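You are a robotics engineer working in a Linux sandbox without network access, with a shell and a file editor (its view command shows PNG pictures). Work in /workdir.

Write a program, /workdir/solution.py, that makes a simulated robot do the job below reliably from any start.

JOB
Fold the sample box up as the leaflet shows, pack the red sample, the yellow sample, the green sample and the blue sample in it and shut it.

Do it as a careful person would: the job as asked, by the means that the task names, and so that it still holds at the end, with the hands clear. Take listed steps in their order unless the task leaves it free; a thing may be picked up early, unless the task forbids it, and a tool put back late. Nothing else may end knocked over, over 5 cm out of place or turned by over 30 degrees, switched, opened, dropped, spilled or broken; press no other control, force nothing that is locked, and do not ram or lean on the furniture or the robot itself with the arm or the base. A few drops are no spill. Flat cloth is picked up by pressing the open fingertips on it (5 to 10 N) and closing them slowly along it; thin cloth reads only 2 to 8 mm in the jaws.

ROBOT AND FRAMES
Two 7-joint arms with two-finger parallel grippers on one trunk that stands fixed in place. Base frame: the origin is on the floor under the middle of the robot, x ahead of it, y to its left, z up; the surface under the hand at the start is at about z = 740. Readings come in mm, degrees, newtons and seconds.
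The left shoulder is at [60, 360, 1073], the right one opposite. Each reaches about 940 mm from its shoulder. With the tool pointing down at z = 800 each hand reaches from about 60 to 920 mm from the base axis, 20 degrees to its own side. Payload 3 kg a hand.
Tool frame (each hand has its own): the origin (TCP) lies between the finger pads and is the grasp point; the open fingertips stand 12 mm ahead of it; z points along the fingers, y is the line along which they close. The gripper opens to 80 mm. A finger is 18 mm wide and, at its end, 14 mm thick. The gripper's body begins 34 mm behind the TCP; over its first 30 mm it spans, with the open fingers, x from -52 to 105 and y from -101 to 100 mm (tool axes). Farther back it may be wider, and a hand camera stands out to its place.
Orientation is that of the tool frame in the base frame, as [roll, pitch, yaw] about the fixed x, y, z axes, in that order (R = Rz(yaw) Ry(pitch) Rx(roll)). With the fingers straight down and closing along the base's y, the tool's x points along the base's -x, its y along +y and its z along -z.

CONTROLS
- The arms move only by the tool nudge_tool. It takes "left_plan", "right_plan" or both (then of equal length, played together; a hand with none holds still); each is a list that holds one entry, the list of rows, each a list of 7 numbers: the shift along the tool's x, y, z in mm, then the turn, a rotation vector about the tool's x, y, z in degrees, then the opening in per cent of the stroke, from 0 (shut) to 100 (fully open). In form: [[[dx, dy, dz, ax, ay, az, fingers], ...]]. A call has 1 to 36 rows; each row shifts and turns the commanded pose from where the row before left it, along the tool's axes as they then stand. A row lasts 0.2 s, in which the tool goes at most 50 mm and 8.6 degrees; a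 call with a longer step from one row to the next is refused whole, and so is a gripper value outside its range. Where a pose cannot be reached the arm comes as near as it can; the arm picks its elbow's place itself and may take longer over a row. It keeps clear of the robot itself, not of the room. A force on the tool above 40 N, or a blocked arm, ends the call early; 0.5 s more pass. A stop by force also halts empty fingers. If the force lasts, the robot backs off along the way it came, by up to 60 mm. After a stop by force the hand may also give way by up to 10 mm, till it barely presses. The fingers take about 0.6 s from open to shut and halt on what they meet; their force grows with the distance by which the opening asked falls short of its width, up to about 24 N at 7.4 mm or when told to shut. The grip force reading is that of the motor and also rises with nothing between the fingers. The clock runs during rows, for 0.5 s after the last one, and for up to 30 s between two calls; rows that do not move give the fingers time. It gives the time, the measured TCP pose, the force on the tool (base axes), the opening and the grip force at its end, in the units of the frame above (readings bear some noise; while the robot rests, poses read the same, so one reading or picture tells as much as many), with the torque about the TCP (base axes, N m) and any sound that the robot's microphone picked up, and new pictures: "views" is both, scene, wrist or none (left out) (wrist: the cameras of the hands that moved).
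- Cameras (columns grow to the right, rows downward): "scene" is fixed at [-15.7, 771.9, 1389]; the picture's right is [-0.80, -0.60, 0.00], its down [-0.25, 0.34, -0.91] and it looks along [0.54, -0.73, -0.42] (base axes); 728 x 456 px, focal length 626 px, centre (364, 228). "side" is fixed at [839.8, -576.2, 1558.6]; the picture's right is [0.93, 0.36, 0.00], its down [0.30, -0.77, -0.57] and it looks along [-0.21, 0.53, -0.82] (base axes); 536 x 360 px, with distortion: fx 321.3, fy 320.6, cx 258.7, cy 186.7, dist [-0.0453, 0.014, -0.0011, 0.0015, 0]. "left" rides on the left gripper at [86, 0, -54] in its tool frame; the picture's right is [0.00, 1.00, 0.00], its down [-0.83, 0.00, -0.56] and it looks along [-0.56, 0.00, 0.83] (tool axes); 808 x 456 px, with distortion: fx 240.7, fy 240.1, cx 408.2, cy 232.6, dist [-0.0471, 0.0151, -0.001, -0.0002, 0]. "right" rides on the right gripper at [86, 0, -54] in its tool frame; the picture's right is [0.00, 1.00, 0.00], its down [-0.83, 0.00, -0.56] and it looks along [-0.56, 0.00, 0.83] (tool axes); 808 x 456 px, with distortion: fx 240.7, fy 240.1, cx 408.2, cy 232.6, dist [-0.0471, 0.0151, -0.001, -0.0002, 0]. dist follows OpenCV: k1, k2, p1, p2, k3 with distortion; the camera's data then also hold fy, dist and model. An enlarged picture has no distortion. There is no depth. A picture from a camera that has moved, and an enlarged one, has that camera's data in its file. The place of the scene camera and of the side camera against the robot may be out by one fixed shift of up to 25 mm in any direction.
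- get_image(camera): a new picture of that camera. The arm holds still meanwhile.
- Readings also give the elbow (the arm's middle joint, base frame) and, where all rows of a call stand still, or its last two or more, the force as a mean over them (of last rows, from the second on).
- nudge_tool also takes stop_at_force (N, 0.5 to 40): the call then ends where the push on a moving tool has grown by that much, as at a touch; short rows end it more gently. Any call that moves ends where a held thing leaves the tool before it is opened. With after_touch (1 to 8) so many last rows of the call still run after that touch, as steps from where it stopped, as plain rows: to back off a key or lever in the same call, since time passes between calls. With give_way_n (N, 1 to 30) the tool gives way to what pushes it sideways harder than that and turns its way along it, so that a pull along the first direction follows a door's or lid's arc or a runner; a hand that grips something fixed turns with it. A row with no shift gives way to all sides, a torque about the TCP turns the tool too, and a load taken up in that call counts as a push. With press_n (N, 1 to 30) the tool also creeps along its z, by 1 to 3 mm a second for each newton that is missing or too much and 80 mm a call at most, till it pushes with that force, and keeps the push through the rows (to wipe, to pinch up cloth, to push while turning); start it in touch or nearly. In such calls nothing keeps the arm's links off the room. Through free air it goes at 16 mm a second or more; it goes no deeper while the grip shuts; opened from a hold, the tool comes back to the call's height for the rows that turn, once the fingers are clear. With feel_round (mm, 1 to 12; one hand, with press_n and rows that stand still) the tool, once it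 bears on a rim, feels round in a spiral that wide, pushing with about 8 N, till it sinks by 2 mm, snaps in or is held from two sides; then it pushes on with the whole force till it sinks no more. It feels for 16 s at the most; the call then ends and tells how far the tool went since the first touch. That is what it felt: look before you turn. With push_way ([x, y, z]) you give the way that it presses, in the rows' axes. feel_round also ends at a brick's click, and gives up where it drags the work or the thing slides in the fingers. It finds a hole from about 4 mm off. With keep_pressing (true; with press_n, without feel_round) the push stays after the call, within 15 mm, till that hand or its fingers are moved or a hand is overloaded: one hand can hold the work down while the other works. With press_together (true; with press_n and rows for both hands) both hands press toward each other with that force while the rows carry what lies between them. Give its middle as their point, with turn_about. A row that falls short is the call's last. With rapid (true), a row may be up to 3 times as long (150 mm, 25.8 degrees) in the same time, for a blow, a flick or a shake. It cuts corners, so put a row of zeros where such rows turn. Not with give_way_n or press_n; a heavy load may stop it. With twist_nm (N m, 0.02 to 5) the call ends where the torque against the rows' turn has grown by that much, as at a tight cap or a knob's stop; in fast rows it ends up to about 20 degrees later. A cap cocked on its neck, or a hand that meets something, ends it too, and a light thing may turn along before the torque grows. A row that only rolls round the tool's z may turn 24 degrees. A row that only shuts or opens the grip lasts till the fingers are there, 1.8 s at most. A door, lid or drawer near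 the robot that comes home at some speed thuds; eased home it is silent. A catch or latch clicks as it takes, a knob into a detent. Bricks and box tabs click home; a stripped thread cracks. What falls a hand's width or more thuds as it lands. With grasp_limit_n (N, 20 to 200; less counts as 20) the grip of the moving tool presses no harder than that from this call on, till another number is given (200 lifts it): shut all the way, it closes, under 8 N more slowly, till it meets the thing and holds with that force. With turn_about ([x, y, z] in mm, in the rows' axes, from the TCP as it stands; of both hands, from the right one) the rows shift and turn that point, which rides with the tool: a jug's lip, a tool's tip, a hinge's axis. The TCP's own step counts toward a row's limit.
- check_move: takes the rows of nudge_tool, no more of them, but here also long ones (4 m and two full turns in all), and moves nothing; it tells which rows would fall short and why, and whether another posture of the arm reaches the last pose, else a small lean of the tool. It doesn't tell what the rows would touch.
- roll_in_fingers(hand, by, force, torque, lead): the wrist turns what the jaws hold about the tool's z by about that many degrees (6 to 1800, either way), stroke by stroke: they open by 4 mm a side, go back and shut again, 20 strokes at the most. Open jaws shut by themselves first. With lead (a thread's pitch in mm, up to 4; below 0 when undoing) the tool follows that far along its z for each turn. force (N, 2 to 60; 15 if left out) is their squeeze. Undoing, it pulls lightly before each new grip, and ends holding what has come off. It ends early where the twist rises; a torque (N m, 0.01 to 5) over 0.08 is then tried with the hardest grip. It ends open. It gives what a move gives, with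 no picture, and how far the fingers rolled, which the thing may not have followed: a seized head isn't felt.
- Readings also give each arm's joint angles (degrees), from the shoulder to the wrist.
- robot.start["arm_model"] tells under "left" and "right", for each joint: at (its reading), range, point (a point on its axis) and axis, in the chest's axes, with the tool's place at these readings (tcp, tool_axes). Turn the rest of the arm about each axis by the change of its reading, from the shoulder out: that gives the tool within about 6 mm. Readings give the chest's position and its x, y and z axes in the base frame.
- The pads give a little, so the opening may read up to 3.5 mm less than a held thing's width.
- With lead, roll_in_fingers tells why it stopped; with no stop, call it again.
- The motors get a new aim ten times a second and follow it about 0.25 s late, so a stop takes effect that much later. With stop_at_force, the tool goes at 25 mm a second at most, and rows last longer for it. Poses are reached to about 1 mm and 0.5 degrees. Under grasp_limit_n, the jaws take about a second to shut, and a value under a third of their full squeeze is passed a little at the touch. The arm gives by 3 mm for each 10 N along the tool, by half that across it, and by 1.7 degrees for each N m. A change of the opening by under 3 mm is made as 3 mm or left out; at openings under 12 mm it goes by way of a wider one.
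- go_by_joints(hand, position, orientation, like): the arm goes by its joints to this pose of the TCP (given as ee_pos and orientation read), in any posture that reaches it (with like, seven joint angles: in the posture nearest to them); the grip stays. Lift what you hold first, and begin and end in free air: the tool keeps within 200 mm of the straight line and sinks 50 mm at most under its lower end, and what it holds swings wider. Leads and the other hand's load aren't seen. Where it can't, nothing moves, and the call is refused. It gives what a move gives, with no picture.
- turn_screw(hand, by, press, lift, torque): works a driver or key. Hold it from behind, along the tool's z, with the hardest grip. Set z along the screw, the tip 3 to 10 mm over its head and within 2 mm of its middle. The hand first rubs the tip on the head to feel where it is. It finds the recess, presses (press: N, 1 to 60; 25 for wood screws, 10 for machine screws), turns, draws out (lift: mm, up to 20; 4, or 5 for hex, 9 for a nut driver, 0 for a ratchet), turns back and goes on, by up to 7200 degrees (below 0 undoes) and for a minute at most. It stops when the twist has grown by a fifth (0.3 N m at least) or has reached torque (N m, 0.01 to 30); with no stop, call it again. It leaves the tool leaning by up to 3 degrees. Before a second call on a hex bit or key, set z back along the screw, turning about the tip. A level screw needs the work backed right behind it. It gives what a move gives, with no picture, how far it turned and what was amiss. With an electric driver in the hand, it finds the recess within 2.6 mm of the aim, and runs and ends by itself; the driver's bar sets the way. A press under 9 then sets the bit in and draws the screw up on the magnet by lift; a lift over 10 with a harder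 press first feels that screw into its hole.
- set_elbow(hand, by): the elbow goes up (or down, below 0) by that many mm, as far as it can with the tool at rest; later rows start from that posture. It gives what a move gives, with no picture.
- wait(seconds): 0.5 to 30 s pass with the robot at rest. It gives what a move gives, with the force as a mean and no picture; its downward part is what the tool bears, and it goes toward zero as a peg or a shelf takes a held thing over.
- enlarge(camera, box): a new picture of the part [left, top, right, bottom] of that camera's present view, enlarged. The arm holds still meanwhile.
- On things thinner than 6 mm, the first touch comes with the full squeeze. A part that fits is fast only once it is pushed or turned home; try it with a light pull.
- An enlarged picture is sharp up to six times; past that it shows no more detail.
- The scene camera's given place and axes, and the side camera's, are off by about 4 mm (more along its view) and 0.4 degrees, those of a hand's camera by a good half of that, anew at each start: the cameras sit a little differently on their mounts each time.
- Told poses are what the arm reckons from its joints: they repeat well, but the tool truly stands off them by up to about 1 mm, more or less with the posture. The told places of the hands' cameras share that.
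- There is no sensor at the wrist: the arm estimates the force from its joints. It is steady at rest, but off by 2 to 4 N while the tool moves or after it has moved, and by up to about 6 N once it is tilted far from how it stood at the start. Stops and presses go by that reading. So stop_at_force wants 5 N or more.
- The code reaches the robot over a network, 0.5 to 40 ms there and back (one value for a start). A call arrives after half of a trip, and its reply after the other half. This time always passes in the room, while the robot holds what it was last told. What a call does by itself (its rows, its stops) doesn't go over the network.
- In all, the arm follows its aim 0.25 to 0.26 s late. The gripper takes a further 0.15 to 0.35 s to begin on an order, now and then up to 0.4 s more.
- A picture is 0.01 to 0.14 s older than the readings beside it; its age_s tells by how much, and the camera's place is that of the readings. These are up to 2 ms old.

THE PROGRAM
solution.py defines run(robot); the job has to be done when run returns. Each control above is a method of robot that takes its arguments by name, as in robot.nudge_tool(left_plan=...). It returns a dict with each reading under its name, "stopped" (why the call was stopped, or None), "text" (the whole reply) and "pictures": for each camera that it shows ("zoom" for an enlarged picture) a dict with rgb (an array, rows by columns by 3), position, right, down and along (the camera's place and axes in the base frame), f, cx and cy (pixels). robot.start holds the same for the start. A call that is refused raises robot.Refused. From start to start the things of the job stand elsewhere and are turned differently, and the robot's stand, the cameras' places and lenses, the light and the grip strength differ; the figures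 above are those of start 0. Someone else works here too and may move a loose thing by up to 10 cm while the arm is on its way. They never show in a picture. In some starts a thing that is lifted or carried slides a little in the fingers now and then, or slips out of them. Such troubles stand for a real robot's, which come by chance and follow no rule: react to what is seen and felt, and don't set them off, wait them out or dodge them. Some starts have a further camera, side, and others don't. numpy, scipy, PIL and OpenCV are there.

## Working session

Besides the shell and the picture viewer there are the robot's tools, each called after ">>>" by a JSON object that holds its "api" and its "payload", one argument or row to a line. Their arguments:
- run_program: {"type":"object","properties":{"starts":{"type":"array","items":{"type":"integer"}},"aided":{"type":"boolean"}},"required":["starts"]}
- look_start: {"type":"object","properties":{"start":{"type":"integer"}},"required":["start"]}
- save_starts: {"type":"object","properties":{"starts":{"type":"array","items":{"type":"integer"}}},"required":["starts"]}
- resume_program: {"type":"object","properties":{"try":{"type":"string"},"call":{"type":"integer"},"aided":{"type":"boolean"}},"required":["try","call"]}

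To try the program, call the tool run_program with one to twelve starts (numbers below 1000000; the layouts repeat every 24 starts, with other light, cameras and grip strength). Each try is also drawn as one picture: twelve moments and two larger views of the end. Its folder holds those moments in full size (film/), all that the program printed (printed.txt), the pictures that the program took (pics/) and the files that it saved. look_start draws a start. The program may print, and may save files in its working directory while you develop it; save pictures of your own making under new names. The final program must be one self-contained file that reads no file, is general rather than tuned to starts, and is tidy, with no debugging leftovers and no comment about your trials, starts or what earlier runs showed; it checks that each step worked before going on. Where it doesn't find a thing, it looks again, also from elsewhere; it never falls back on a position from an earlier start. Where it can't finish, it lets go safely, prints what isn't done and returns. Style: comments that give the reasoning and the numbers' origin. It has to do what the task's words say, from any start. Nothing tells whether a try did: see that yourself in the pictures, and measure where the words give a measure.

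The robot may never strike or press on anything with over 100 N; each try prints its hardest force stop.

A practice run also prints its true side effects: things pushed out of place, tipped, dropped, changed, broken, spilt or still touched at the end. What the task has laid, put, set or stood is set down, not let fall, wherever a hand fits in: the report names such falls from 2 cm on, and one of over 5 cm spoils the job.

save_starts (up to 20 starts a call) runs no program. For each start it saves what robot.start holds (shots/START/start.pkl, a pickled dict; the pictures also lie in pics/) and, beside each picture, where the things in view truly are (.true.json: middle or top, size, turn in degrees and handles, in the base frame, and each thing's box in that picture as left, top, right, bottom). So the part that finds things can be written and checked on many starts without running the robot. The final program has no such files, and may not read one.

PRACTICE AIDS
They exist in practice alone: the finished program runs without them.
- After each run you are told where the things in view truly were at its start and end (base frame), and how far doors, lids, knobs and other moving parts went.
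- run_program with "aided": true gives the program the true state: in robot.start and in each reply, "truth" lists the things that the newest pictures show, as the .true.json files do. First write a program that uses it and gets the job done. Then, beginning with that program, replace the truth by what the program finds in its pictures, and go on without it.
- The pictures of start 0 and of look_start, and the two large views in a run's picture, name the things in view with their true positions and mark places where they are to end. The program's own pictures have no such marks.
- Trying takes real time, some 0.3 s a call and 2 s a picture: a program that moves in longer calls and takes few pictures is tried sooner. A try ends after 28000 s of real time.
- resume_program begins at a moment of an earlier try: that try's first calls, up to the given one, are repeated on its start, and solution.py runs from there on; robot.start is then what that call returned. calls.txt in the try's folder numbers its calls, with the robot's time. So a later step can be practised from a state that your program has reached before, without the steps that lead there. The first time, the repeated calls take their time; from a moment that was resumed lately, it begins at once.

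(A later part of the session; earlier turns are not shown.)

```bash
cd /workdir; ls; wc -l src/*
```

```text
__pycache__
all.sh
armfk.py
build.py
calls.py
core.py
dev.py
devlib.py
ed.py
guard.py
last.sh
lay.py
lib0.py
lib1.py
mk.sh
ortho.py
pics
reach.py
refit.py
resee.py
runs
shots
showsee.py
solution.py
spikes.py
src
start0
steps.py
tools_list.py
v
wrap.txt
    11 src/00_head.py
    84 src/10_geometry.py
   166 src/20_box.py
    91 src/30_camera.py
   158 src/40_fit.py
   183 src/50_samples.py
    87 src/55_table.py
   261 src/60_rig.py
   245 src/65_plan.py
   161 src/70_look.py
   223 src/72_pack.py
   281 src/75_fold.py
   191 src/80_lid.py
    56 src/90_run.py
  2198 total
```

```bash
cd /workdir; cat src/00* src/10* src/20*
```

```text
"""Fold the sample box, pack the four samples and shut the lid."""

import re
from contextlib import suppress
from itertools import product

import cv2
import numpy as np
from scipy import ndimage
from scipy.spatial.transform import Rotation

# ---------------------------------------------------------------------------
# Geometry helpers (mm and degrees throughout)
# ---------------------------------------------------------------------------

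X, Y, Z = np.eye(3)
DOWN = np.diag([-1.0, 1.0, -1.0])  # fingers straight down, closing along y


class Trouble(Exception):
    """A step could not be done."""


def vec(*parts):
    return np.array(parts, float)


def unit(v):
    v = np.asarray(v, float)
    return v / np.linalg.norm(v)


def cos_sin(deg):
    return np.cos(np.radians(deg)), np.sin(np.radians(deg))


def rot(axis, deg):
    x, y, z = unit(axis)
    k = np.array([[0, -z, y], [z, 0, -x], [-y, x, 0]])
    c, s = cos_sin(deg)
    return np.eye(3) + s * k + (1 - c) * k @ k


def wrap(deg, period=360.0):
    return (deg + period / 2) % period - period / 2


def tool(yaw, lean=0.0, toward=X):
    """Fingers down, turned by yaw, then the wrist leant toward a direction."""
    upright = rot(Z, yaw) @ DOWN
    return rot(np.cross(Z, toward), lean) @ upright if lean else upright


def lattice(*ranges):
    """Every combination of these values, one to a row."""
    return np.stack(np.meshgrid(*ranges), -1).reshape(-1, len(ranges))


def sweep(path, start, end, steps):
    """path(*values) at even steps after the start values up to the end."""
    start, end = np.atleast_1d(start), np.atleast_1d(end)
    return [path(*(start + (end - start) * k / steps)) for k in range(1, steps + 1)]


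class Solid:
    """A convex prism: an outline in its own x-y plane between two heights."""

    def __init__(self, outline, low, high):
        outline = np.array(outline, float)
        side = np.roll(outline, -1, 0) - outline
        if np.sum(outline[:, 0] * side[:, 1] - outline[:, 1] * side[:, 0]) < 0:
            outline = outline[::-1]
            side = np.roll(outline, -1, 0) - outline
        out = np.c_[side[:, 1], -side[:, 0]] / np.linalg.norm(side, axis=1)[:, None]
        self.outline = outline
        self.normals = np.vstack([Z, -Z, np.c_[out, np.zeros(len(out))]])
        self.offsets = np.r_[high, -low, np.sum(out * outline, 1)]
        self.cut = np.zeros(len(self.normals), bool)  # faces that are cut edges of card

    def holds(self, points):
        return np.all(points @ self.normals.T <= self.offsets, 1)

    def hit(self, eye, rays):
        """How far along each ray it is entered (inf: missed), and by which face."""
        speed = rays @ self.normals.T
        speed[np.abs(speed) < 1e-9] = 1e-9
        reach = (self.offsets - self.normals @ eye) / speed
        entering = np.where(speed < 0, reach, -np.inf)
        enter = entering.max(1)
        leave = np.where(speed > 0, reach, np.inf).min(1)
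        return np.where((enter < leave) & (enter > 0), enter, np.inf), entering.argmax(1)


def block(x0, x1, y0, y1, z0, z1):
    return Solid([(x0, y0), (x1, y0), (x1, y1), (x0, y1)], z0, z1)
# ---------------------------------------------------------------------------
# The box: a tree of flat panels joined by creases
#
# Box frame: origin on the table under the middle of the base, u along the long
# walls (away from the robot), v toward the front wall, z up. All lengths are
# those of the flat blank, measured in straightened pictures of it.
# ---------------------------------------------------------------------------

CARD = 3.0        # thickness; the creases lie in its middle
HALF_U = 91.5     # creases of the sides
HALF_V = 71.5     # creases of the front and back wall
EAR_V = 68.5      # creases of the ears
WALL = 45.5       # height of the front and back wall, crease to crease
SIDE = 44.6       # a side, crease to edge
WALL_TOP = 6.0    # the strip over which the inner wall rolls
INNER = 43.2      # the inner wall without its tabs
LID_V = -117.2    # crease of the lid
FLAP_V = -249.7   # crease of the lid's flap
LID_U = 87.5      # creases of the lid's wings
FLAP = 37.0       # the flap, crease to edge
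RIM = 48.5        # height of the locked front wall


class Panel:
    def __init__(self, parent, hinge, outward, *outlines):
        self.parent = parent
        self.hinge = vec(*hinge, 0)
        self.axis = np.cross(vec(*outward, 0), Z)
        self.solids = [Solid(o, -CARD / 2, CARD / 2) for o in outlines]


def both_halves(*points):
    return list(points) + [(-u, v) for u, v in reversed(points)]


def make_panels():
    top = HALF_V + WALL
    inner = top + WALL_TOP
    end = inner + INNER
    tabs = [[(s * 32.7, end), (s * 67.5, end), (s * 65.5, end + 3.1), (s * 34.7, end + 3.1)]
            for s in (-1, 1)]
    panels = {
        "base": Panel(None, (0, 0), (0, 1), both_halves((HALF_U, -HALF_V), (HALF_U, HALF_V))),
        "front": Panel("base", (0, HALF_V), (0, 1), both_halves((92.6, HALF_V), (92.6, top))),
        "top": Panel("front", (0, top), (0, 1), both_halves((88.4, top), (88.4, inner))),
        "inner": Panel("top", (0, inner), (0, 1), both_halves((88.4, inner), (85.4, end)), *tabs),
        "back": Panel("base", (0, -HALF_V), (0, -1), both_halves((HALF_U, -HALF_V), (HALF_U, LID_V))),
        "lid": Panel("back", (0, LID_V), (0, -1), both_halves((LID_U, LID_V), (LID_U, FLAP_V))),
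        "flap": Panel("lid", (0, FLAP_V), (0, -1), both_halves((81.9, FLAP_V), (70.6, FLAP_V - FLAP))),
    }
    wing = [(87.5, -122.8), (94.1, -124.2), (101.6, -128.9), (109.4, -137.6),
            (116.7, -148.8), (124.1, -163.4), (124.1, -228.6), (87.5, -242.6)]
    for s in (-1, 1):
        u0, u1 = s * HALF_U, s * (HALF_U + SIDE)
        panels["side", s] = Panel("base", (u0, 0), (s, 0),
                                  [(u0, -EAR_V), (u1, -EAR_V), (u1, EAR_V), (u0, EAR_V)])
        for t, tip in ((1, 127.0), (-1, 120.5)):
            ear = [(94.4, EAR_V), (134.2, EAR_V), (134.2, tip - 20), (124.2, tip), (94.4, tip)]
            panels["ear", s, t] = Panel(("side", s), (0, t * EAR_V), (0, t),
                                        [(s * u, t * v) for u, v in ear])
        panels["wing", s] = Panel("lid", (s * LID_U, 0), (s, 0), [(s * u, v) for u, v in wing])
    return panels


PANELS = make_panels()
SIDES = [("side", s) for s in (-1, 1)]
EARS = [("ear", s, t) for t in (-1, 1) for s in (-1, 1)]
WINGS = [("wing", s) for s in (-1, 1)]


def unfold(angles):
    """Where each panel lies in the box frame: {name: (rotation, shift)}."""
    frames = {None: (np.eye(3), vec(0, 0, CARD / 2))}
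    for name, panel in PANELS.items():
        turn, shift = frames[panel.parent]
        own = rot(panel.axis, angles.get(name, 0.0))
        frames[name] = turn @ own, shift + turn @ (panel.hinge - own @ panel.hinge)
    del frames[None]
    return frames


def on_panel(name, angles, point):
    turn, shift = unfold(angles)[name]
    return turn @ vec(*point) + shift


def in_blank(points):
    return np.any([s.holds(points) for p in PANELS.values() for s in p.solids], 0)


def make_rims(spacing=4.0):
    """Points on the box's edges: panel, point, direction along the edge, face.

    A cut edge has points on both faces (+1, -1), with the card to the left of the
    direction as seen from that face. A crease has them on its axis (face 0), once in
    each direction, since either side of it may turn out to be the box's outline.
    """
    rims = []
    for index, panel in enumerate(PANELS.values()):
        for solid in panel.solids:
            corners = np.c_[solid.outline, np.zeros(len(solid.outline))]
            for k, (a, b) in enumerate(zip(corners, np.roll(corners, -1, 0)), 2):
                count = max(1, int(np.linalg.norm(b - a) / spacing))
                points = a + (np.arange(count)[:, None] + 0.5) / count * (b - a)
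                cut = ~in_blank(points + solid.normals[k])
                solid.cut[k] = cut.mean() > 0.5
                hinged = panel.parent and np.linalg.norm(np.cross(a + b - 2 * panel.hinge, panel.axis)) < 0.1
                for s in (1, -1):
                    rims += [(index, p + s * CARD / 2 * Z, s * unit(b - a), s) for p in points[cut]]
                    rims += [(index, p, s * unit(b - a), 0) for p in points[~cut] if hinged]
    return [np.array(column) for column in zip(*rims)]


RIM_PANEL, RIM_POINT, RIM_ALONG, RIM_FACE = make_rims()


def rims_carried_by(creases):
    """Which rim points move when one of these creases turns."""
    carried = set(creases)
    for name, panel in PANELS.items():
        if panel.parent in carried:
            carried.add(name)
    return np.array([name in carried for name in PANELS])[RIM_PANEL]


class Box:
    """What is known of the box: x, y, z, yaw of its frame and every crease's angle."""

    def __init__(self, state):
        self.state = dict(state)

    def __getitem__(self, key):
        return self.state.get(key, 0.0)

    def changed(self, changes):
        return Box({**self.state, **changes})

    @property
    def axes(self):
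        return rot(Z, self["yaw"])

    @property
    def origin(self):
        return vec(self["x"], self["y"], self["z"])

    def to_base(self, points):
        return np.asarray(points, float) @ self.axes.T + self.origin

    def from_base(self, points):
        return (np.asarray(points, float) - self.origin) @ self.axes

    def frames(self):
        axes = self.axes
        return {name: (axes @ turn, axes @ shift + self.origin)
                for name, (turn, shift) in unfold(self.state).items()}

    def rims(self, which):
        """Base-frame points, edge directions and face normals of these rim points."""
        turns, shifts = (np.array(c)[RIM_PANEL[which]] for c in zip(*self.frames().values()))
        return (np.einsum("nij,nj->ni", turns, RIM_POINT[which]) + shifts,
                np.einsum("nij,nj->ni", turns, RIM_ALONG[which]),
                turns[:, :, 2] * RIM_FACE[which, None])

    def solids(self):
        return [(solid, *frame, name) for name, frame in self.frames().items()
                for solid in PANELS[name].solids]
```

```bash
cd /workdir; cat src/75*
```

```text
# ---------------------------------------------------------------------------
# Folding the tray: sides, ears, front wall
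#
# A crease springs back: held for 8 s it keeps about 0.59 of the angle it was bent to,
# so each one is bent well past where it is to stand. One hand pins the card meanwhile.
# ---------------------------------------------------------------------------

SET_TIME = 8.0
# A pinning hand leans a little, away from the other: fingertips that lie dead flat on card judder.
PIN = {"left": tool(-90, 8, Y), "right": tool(90, 8, -Y)}


def insist(job, what, step, done, scans, height=190):
    """Repeat a step until what is seen after it is as it should be."""
    for _ in range(6):
        if done():
            return
        try:
            if not bring_to_work_place(job):
                step()
        except Trouble as trouble:
            print(f"{what}: {trouble}")
            let_go(job.rig)
        follow_samples(job, inspect(job.rig, scans, height))
        if job.box_is_empty():
            clear_the_way(job)
    if not done():
        raise Trouble(what)


def step_off(rig, worker, height=65):
    """The working hand leaves sideways first: rising, the holder would meet its forearm."""
    rig.rise(worker, height, step=20)
    rig.shift(worker, vec(0, 110 if worker == "left" else -110, 30))
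    rig.rise(OTHER[worker], 110, step=20)


def drag_blank(rig, work):
    """Fingertips grip the card better than the table does, though they creep by a sixth of the way."""
    stand_clear(rig, "left")
    hold_down(rig, "right", 0, 0, PIN["right"], newtons=12)
    rig.shift("right", 1.15 * (work.origin - rig.box.origin) @ rig.box.axes, step=8)
    rig.rise("right", 110, step=20)
    rig.box = rig.box.changed({"x": work["x"], "y": work["y"]})


def turn_blank(rig, work):
    """One hand would twist on the spot; two, set wide apart, turn the blank."""
    stand_clear(rig, "left")
    hold_down(rig, "right", 0, -140, PIN["right"], newtons=12)
    hold_down(rig, "left", 0, 140, PIN["left"], newtons=12)
    gap = (work.origin - rig.box.origin) @ rig.box.axes
    turn = wrap(work["yaw"] - rig.box["yaw"])

    def route(hand):
        position, axes, _ = rig.aimed(hand)
        return sweep(lambda f: (rot(Z, f * turn) @ position + f * gap, rot(Z, f * turn) @ axes, None), 0, 1.1, 4)

    rig.go_both({hand: route(hand) for hand in HANDS}, step=6, turn=3)
    rig.go_both({hand: [(rig.aimed(hand)[0] + 100 * Z, None, None)] for hand in HANDS}, step=20)
    rig.box = rig.box.changed({key: work[key] for key in PLACE})


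def bring_to_work_place(job):
    """Slide the empty box nearer if it is too far off to be worked on. Returns whether it was."""
    rig, work = job.rig, job.work
    if np.linalg.norm(work.origin - rig.box.origin) > 25 and job.box_is_empty():
        drag_blank(rig, work)
    elif abs(wrap(rig.box["yaw"])) > 8 and rig.box["top"] < 8:
        turn_blank(rig, work)
    else:
        return False
    return True


def slide_blank(job):
    rig, work = job.rig, job.work
    insist(job, "sliding the blank", lambda: turn_blank(rig, work),
           lambda: np.linalg.norm(work.origin - rig.box.origin) < 8 and abs(wrap(rig.box["yaw"])) < 2, {})


def buckle_up(rig, hand, toward, radius):
    """Raise a flat panel by its cut edge, against which a fingertip stands on the table.

    No finger gets under card that lies flat, but pressed edge-on with 12 N the card
    sticks to the finger and follows it round an arc about the crease. Returns whether it
    did: a finger that has lost the edge is carried on far past the arc's end.
    """
    press = {"press_n": 12, "push_way": rig.way(hand, toward), "keep_pressing": True}
    rig.go(hand, STAY, hold=6, **press)
    start = rig.aimed(hand)[0]

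    def arc(angle):
        c, s = cos_sin(angle)
        return start + radius * ((1 - c) * toward + s * Z), None, None

    rig.go(hand, *sweep(arc, 0, 63, 21), hold=10, **press)
    return (rig.at(hand) - arc(63)[0]) @ toward < 40


def raise_side(rig, s):
    name = ("side", s)
    axes = tool(90, 23, -Y)  # leaning less, the two forearms would touch

    def pusher(out, z):
        """The finger's outer face so far beyond the crease, its tip so high."""
        return vec(s * (HALF_U + out + FINGER), -55, z + 0.2) - tip_drop(axes), axes, 0

    def against(angle):
        """The fingertip's edge on the side's outer face, 33 mm from the crease."""
        c, n = cos_sin(angle)
        return pusher(33 * c + CARD / 2 * n, CARD / 2 + 33 * n - CARD / 2 * c)

    rig.hover("right", pusher(56, 0), 110)
    hold_down(rig, "left", -5 - s * 25, 58, PIN["left"])
    glance(rig, ["right"])
    if rig.box[name] < 20:
        # Aimed a little low, the tip stands firmly on the table, or past its edge under the card.
        rig.descend("right", pusher(51, -2.5))
        if not buckle_up(rig, "right", -s * X, SIDE):
            raise Trouble("the finger has slipped off the card's edge")
        rig.shift("right", vec(s * 12, 0, 4), step=5)  # rising at once, the finger would lift the blank
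        rig.hover("right", pusher(58, 0), 80)
    rig.descend("right", pusher(58, 15))
    rig.go("right", *(pusher(*p) for p in ((56, 4), (38, 4), (30, 14), (20, 24), (10, 30))),
           *sweep(against, 70, 130, 6), step=5)
    rig.go("right", *sweep(against, 130, 168, 6), step=4)
    rig.wait(SET_TIME)
    rig.go("right", *sweep(against, 168, 80, 8), pusher(25, 36), step=10)
    step_off(rig, "right")
    # Bent this far, the side drags its ears over the flat walls, which splays them.
    rig.box = rig.box.changed({name: 87, ("ear", s, 1): -20, ("ear", s, -1): -20})


def turn_ear(rig, s, t):
    """Sweep an ear round with the edge of one pad of the open hand."""
    name = ("ear", s, t)
    hinge, sense = vec(s * HALF_U, t * EAR_V, 19), s * t
    # At the front the camera is turned away from the other hand.
    flip = 180 * (s > 0 and t > 0)
    pad = np.sign(rot(Z, sense * 60) @ (s * X) @ tool(flip - 30 * sense)[:, 1])
    corners = lattice([-FINGER_HALF, FINGER_HALF], [pad * 40, pad * (40 + FINGER)], [0])

    def against(angle):
        """The hand turns at either end, or its other finger would meet the side, and its flare the ear."""
        axes = tool(flip - sense * min(max(30, 18 - 0.6 * angle), 180 - angle))
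        turn = rot(Z, sense * angle)
        along, outward = turn @ (t * Y), turn @ (s * X)
        corner = min(corners @ axes.T, key=lambda corner: corner @ outward)
        return hinge + 38 * along + CARD / 2 * outward - corner, axes, 80

    start = -52  # 20 degrees beyond the furthest that an ear is splayed
    rig.hover("right", (vec(s * 100, -60, 0), against(start)[1], 80), 110)
    hold_down(rig, "left", -s * 48 * (t > 0), 162, tool(-90, 14, Y), opening=50)
    rig.go("right", (vec(s * 100, -60, 70), None, None))
    come_over(rig, "right", against(start), 70)
    rig.descend("right", against(start))
    # A front ear should stop short of square, to lie under the rolled wall. A back ear must not:
    # the rising back wall would jam under it. A long hold would let the side sag.
    furthest = 154 if t > 0 else 168
    rig.go("right", *sweep(against, start, furthest, 22), step=10)
    rig.wait(1)
    rig.go("right", *sweep(against, furthest, 65, 7), step=15)
    step_off(rig, "right")
    rig.box = rig.box.changed({name: 0.54 * furthest})


def inner_wall_end(front, roll):
    """The (v, z) of the inner wall's outer face at its end; its upper crease takes 3/4 of the roll."""
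    angles = {"front": front, "top": 0.75 * roll, "inner": 0.25 * roll}
    return on_panel("inner", angles, (0, HALF_V + WALL + WALL_TOP + INNER, -CARD / 2))[1:]


def outer_finger(v, z, opening):
    """The left hand with the outer face of its finger on the box's side at v, its tip z high."""
    return vec(0, v + FINGER + opening / 2, z + TIP), tool(0), opening


def lift_inner_wall(rig):
    rig.hover("left", outer_finger(172, 0, 0), 110)
    hold_down(rig, "right", 0, -150, PIN["right"])
    glance(rig, ["left"])
    rig.descend("left", outer_finger(172, 0, 0))
    buckle_up(rig, "left", -Y, 47)
    here = rig.aimed("left")[0]
    rig.go("left", (here + vec(0, 5, 15), None, None), (here + vec(0, 60, 15), None, None), step=10)
    rig.sync("left")
    rig.rise("right", 110, step=20)
    rig.box = rig.box.changed({"top": 18})


def raise_front(rig):
    """Push the front wall up by the inner wall's end, along a path on which that does not slip."""
    def against(front, roll, opening):
        v, z = inner_wall_end(front, roll)
        return outer_finger(v, max(2, z - 12), opening)

    rig.hover("left", outer_finger(174, 4, 0), 110)
    hold_down(rig, "right", 0, -58, tool(90, 6, -Y), opening=30)  # between the back ears
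    glance(rig, ["left"])
    rig.descend("left", outer_finger(174, 4, 0))
    # The upper creases bend by 20 degrees before they pass enough on to the lowest one.
    # Opening the hand moves its palm away from the wall's end and from the other hand.
    front, roll = rig.box["front"], rig.box["top"] + rig.box["inner"]
    path = [(front + (72 - front) * part, max(21 + more, roll + min(more, 20)), opening) for part, more, opening in
            ((0, 7, 0), (0.15, 11, 0), (0.3, 17, 14), (0.45, 24, 26), (0.62, 29, 38), (0.83, 34, 38), (1, 34, 38))]
    rig.go("left", *(against(*p) for p in path), step=5)
    rig.wait(5)
    rig.go("left", against(60, path[-1][1] - 5, 38), outer_finger(150, 80, 38), step=10)
    rig.rise("right", 110, step=20)
    rig.box = rig.box.changed({"front": 37, "top": max(32, roll), "inner": 1})


def roll_inner_wall(rig):
    """Roll the inner wall over the ears and squeeze it till its tabs stand over their slots."""
    def fork(inner, outer, z):
        """The pads at these v, the TCP so high."""
        return vec(0, (inner + outer) / 2, z), None, outer - inner

    rig.hover("left", outer_finger(150, 72, 38), 120)
    hold_down(rig, "right", 0, -135, PIN["right"])
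    glance(rig, ["left"])
    rig.descend("left", outer_finger(150, 72, 38))
    # Pressing down rather than in keeps the front wall near 80 degrees and bends the
    # upper crease. Further in, the wall would push the ears into the inner wall's way.
    path = ((110, 72), (92, 76), (75, 76), (62, 72), (54, 66), (50, 60), (48, 54), (47, 48))
    rig.go("left", *(outer_finger(v, z, 38) for v, z in path), step=5)
    # The outer finger now backs the front wall while the other bends the second crease,
    # then takes a new, low hold and draws the tabs along the base.
    path = ((54, 88, 58), (47, 84, 55), (45, 80, 50), (46, 77, 44), (49, 75, 38), (53, 75, 33),
            (44, 76, 32), (34, 76, 28), (34, 76, 25), (38, 75, 22), (44, 74, 18),
            (50, 74, 17), (56, 73.5, 17), (62, 73.5, 17), (68, 73.5, 17))
    for p in path:
        rig.go("left", fork(*p), step=3, hold=3)
    rig.grip("left", 0)
    # The tabs scrape along the base and come in slowly, till the three layers measure 9.3 mm.
    # If the jaws stall, the wall's end has caught on the pad, and opening a little frees it.
    for _ in range(25):
        width = rig.width("left")
        if width < 9.8:
            break
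        rig.go("left", STAY, hold=10)
        if rig.width("left") > width - 0.15:
            rig.grip("left", width + 5)
            rig.grip("left", 0)
    # With the grip eased to 9 N the palm presses the wall's top down past the fingers.
    rig.shift("left", -5 * Z, step=3, hold=5)
    rig.go("left", (None, None, 6), hold=8)
    rig.shift("left", -9 * Z, step=3, hold=6)
    rig.go("left", (rig.aimed("left")[0] + 12 * Z, None, 50), hold=3)
    rig.rise("left", 110, step=20)
    rig.rise("right", 110, step=20)
    rig.box = rig.box.changed({"front": 89.5, "top": 79, "inner": 100, **dict.fromkeys(SIDES, 90),
                               ("ear", 1, 1): 90, ("ear", -1, 1): 90})


def press_tabs_home(rig):
    """Press on the wall's top with 20 N; each tab clicks."""
    stand_clear(rig, "right")
    come_over(rig, "left", (vec(0, 68, 63), tool(0), 0), 110)
    rig.descend("left", (vec(0, 68, 63), tool(0), 0))
    rig.go("left", (vec(0, 68, 48), None, None), step=2, hold=3)
    rig.rise("left", 110, step=20)
    rig.box = rig.box.changed({"top": 87, "inner": 92})


def fold_tray(job):
    rig = job.rig
    for s in (1, -1):
        insist(job, "raising a side", lambda: raise_side(rig, s), lambda: rig.box["side", s] > 78,
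               {("side", s): (-2, 110), ("ear", s, 1): (-50, 10), ("ear", s, -1): (-50, 10)})
    for name in EARS:
        insist(job, "turning an ear in", lambda: turn_ear(rig, *name[1:]),
               lambda: rig.box[name] > (70 if name[2] > 0 else 84), {name: (-50, 130)})
    insist(job, "lifting the inner wall", lambda: lift_inner_wall(rig),
           lambda: rig.box["top"] > 8, {"top": (-4, 70)})
    insist(job, "raising the front wall", lambda: raise_front(rig),
           lambda: rig.box["front"] > 25, {"front": (-2, 80), "top": (-4, 100)})
    insist(job, "rolling the inner wall in", lambda: roll_inner_wall(rig),
           lambda: rig.box["front"] > 84, {"front": (-2, 95), "top": (-4, 120)})
    insist(job, "locking the front wall", lambda: press_tabs_home(rig), lambda: rig.clicks > 0, {})
```

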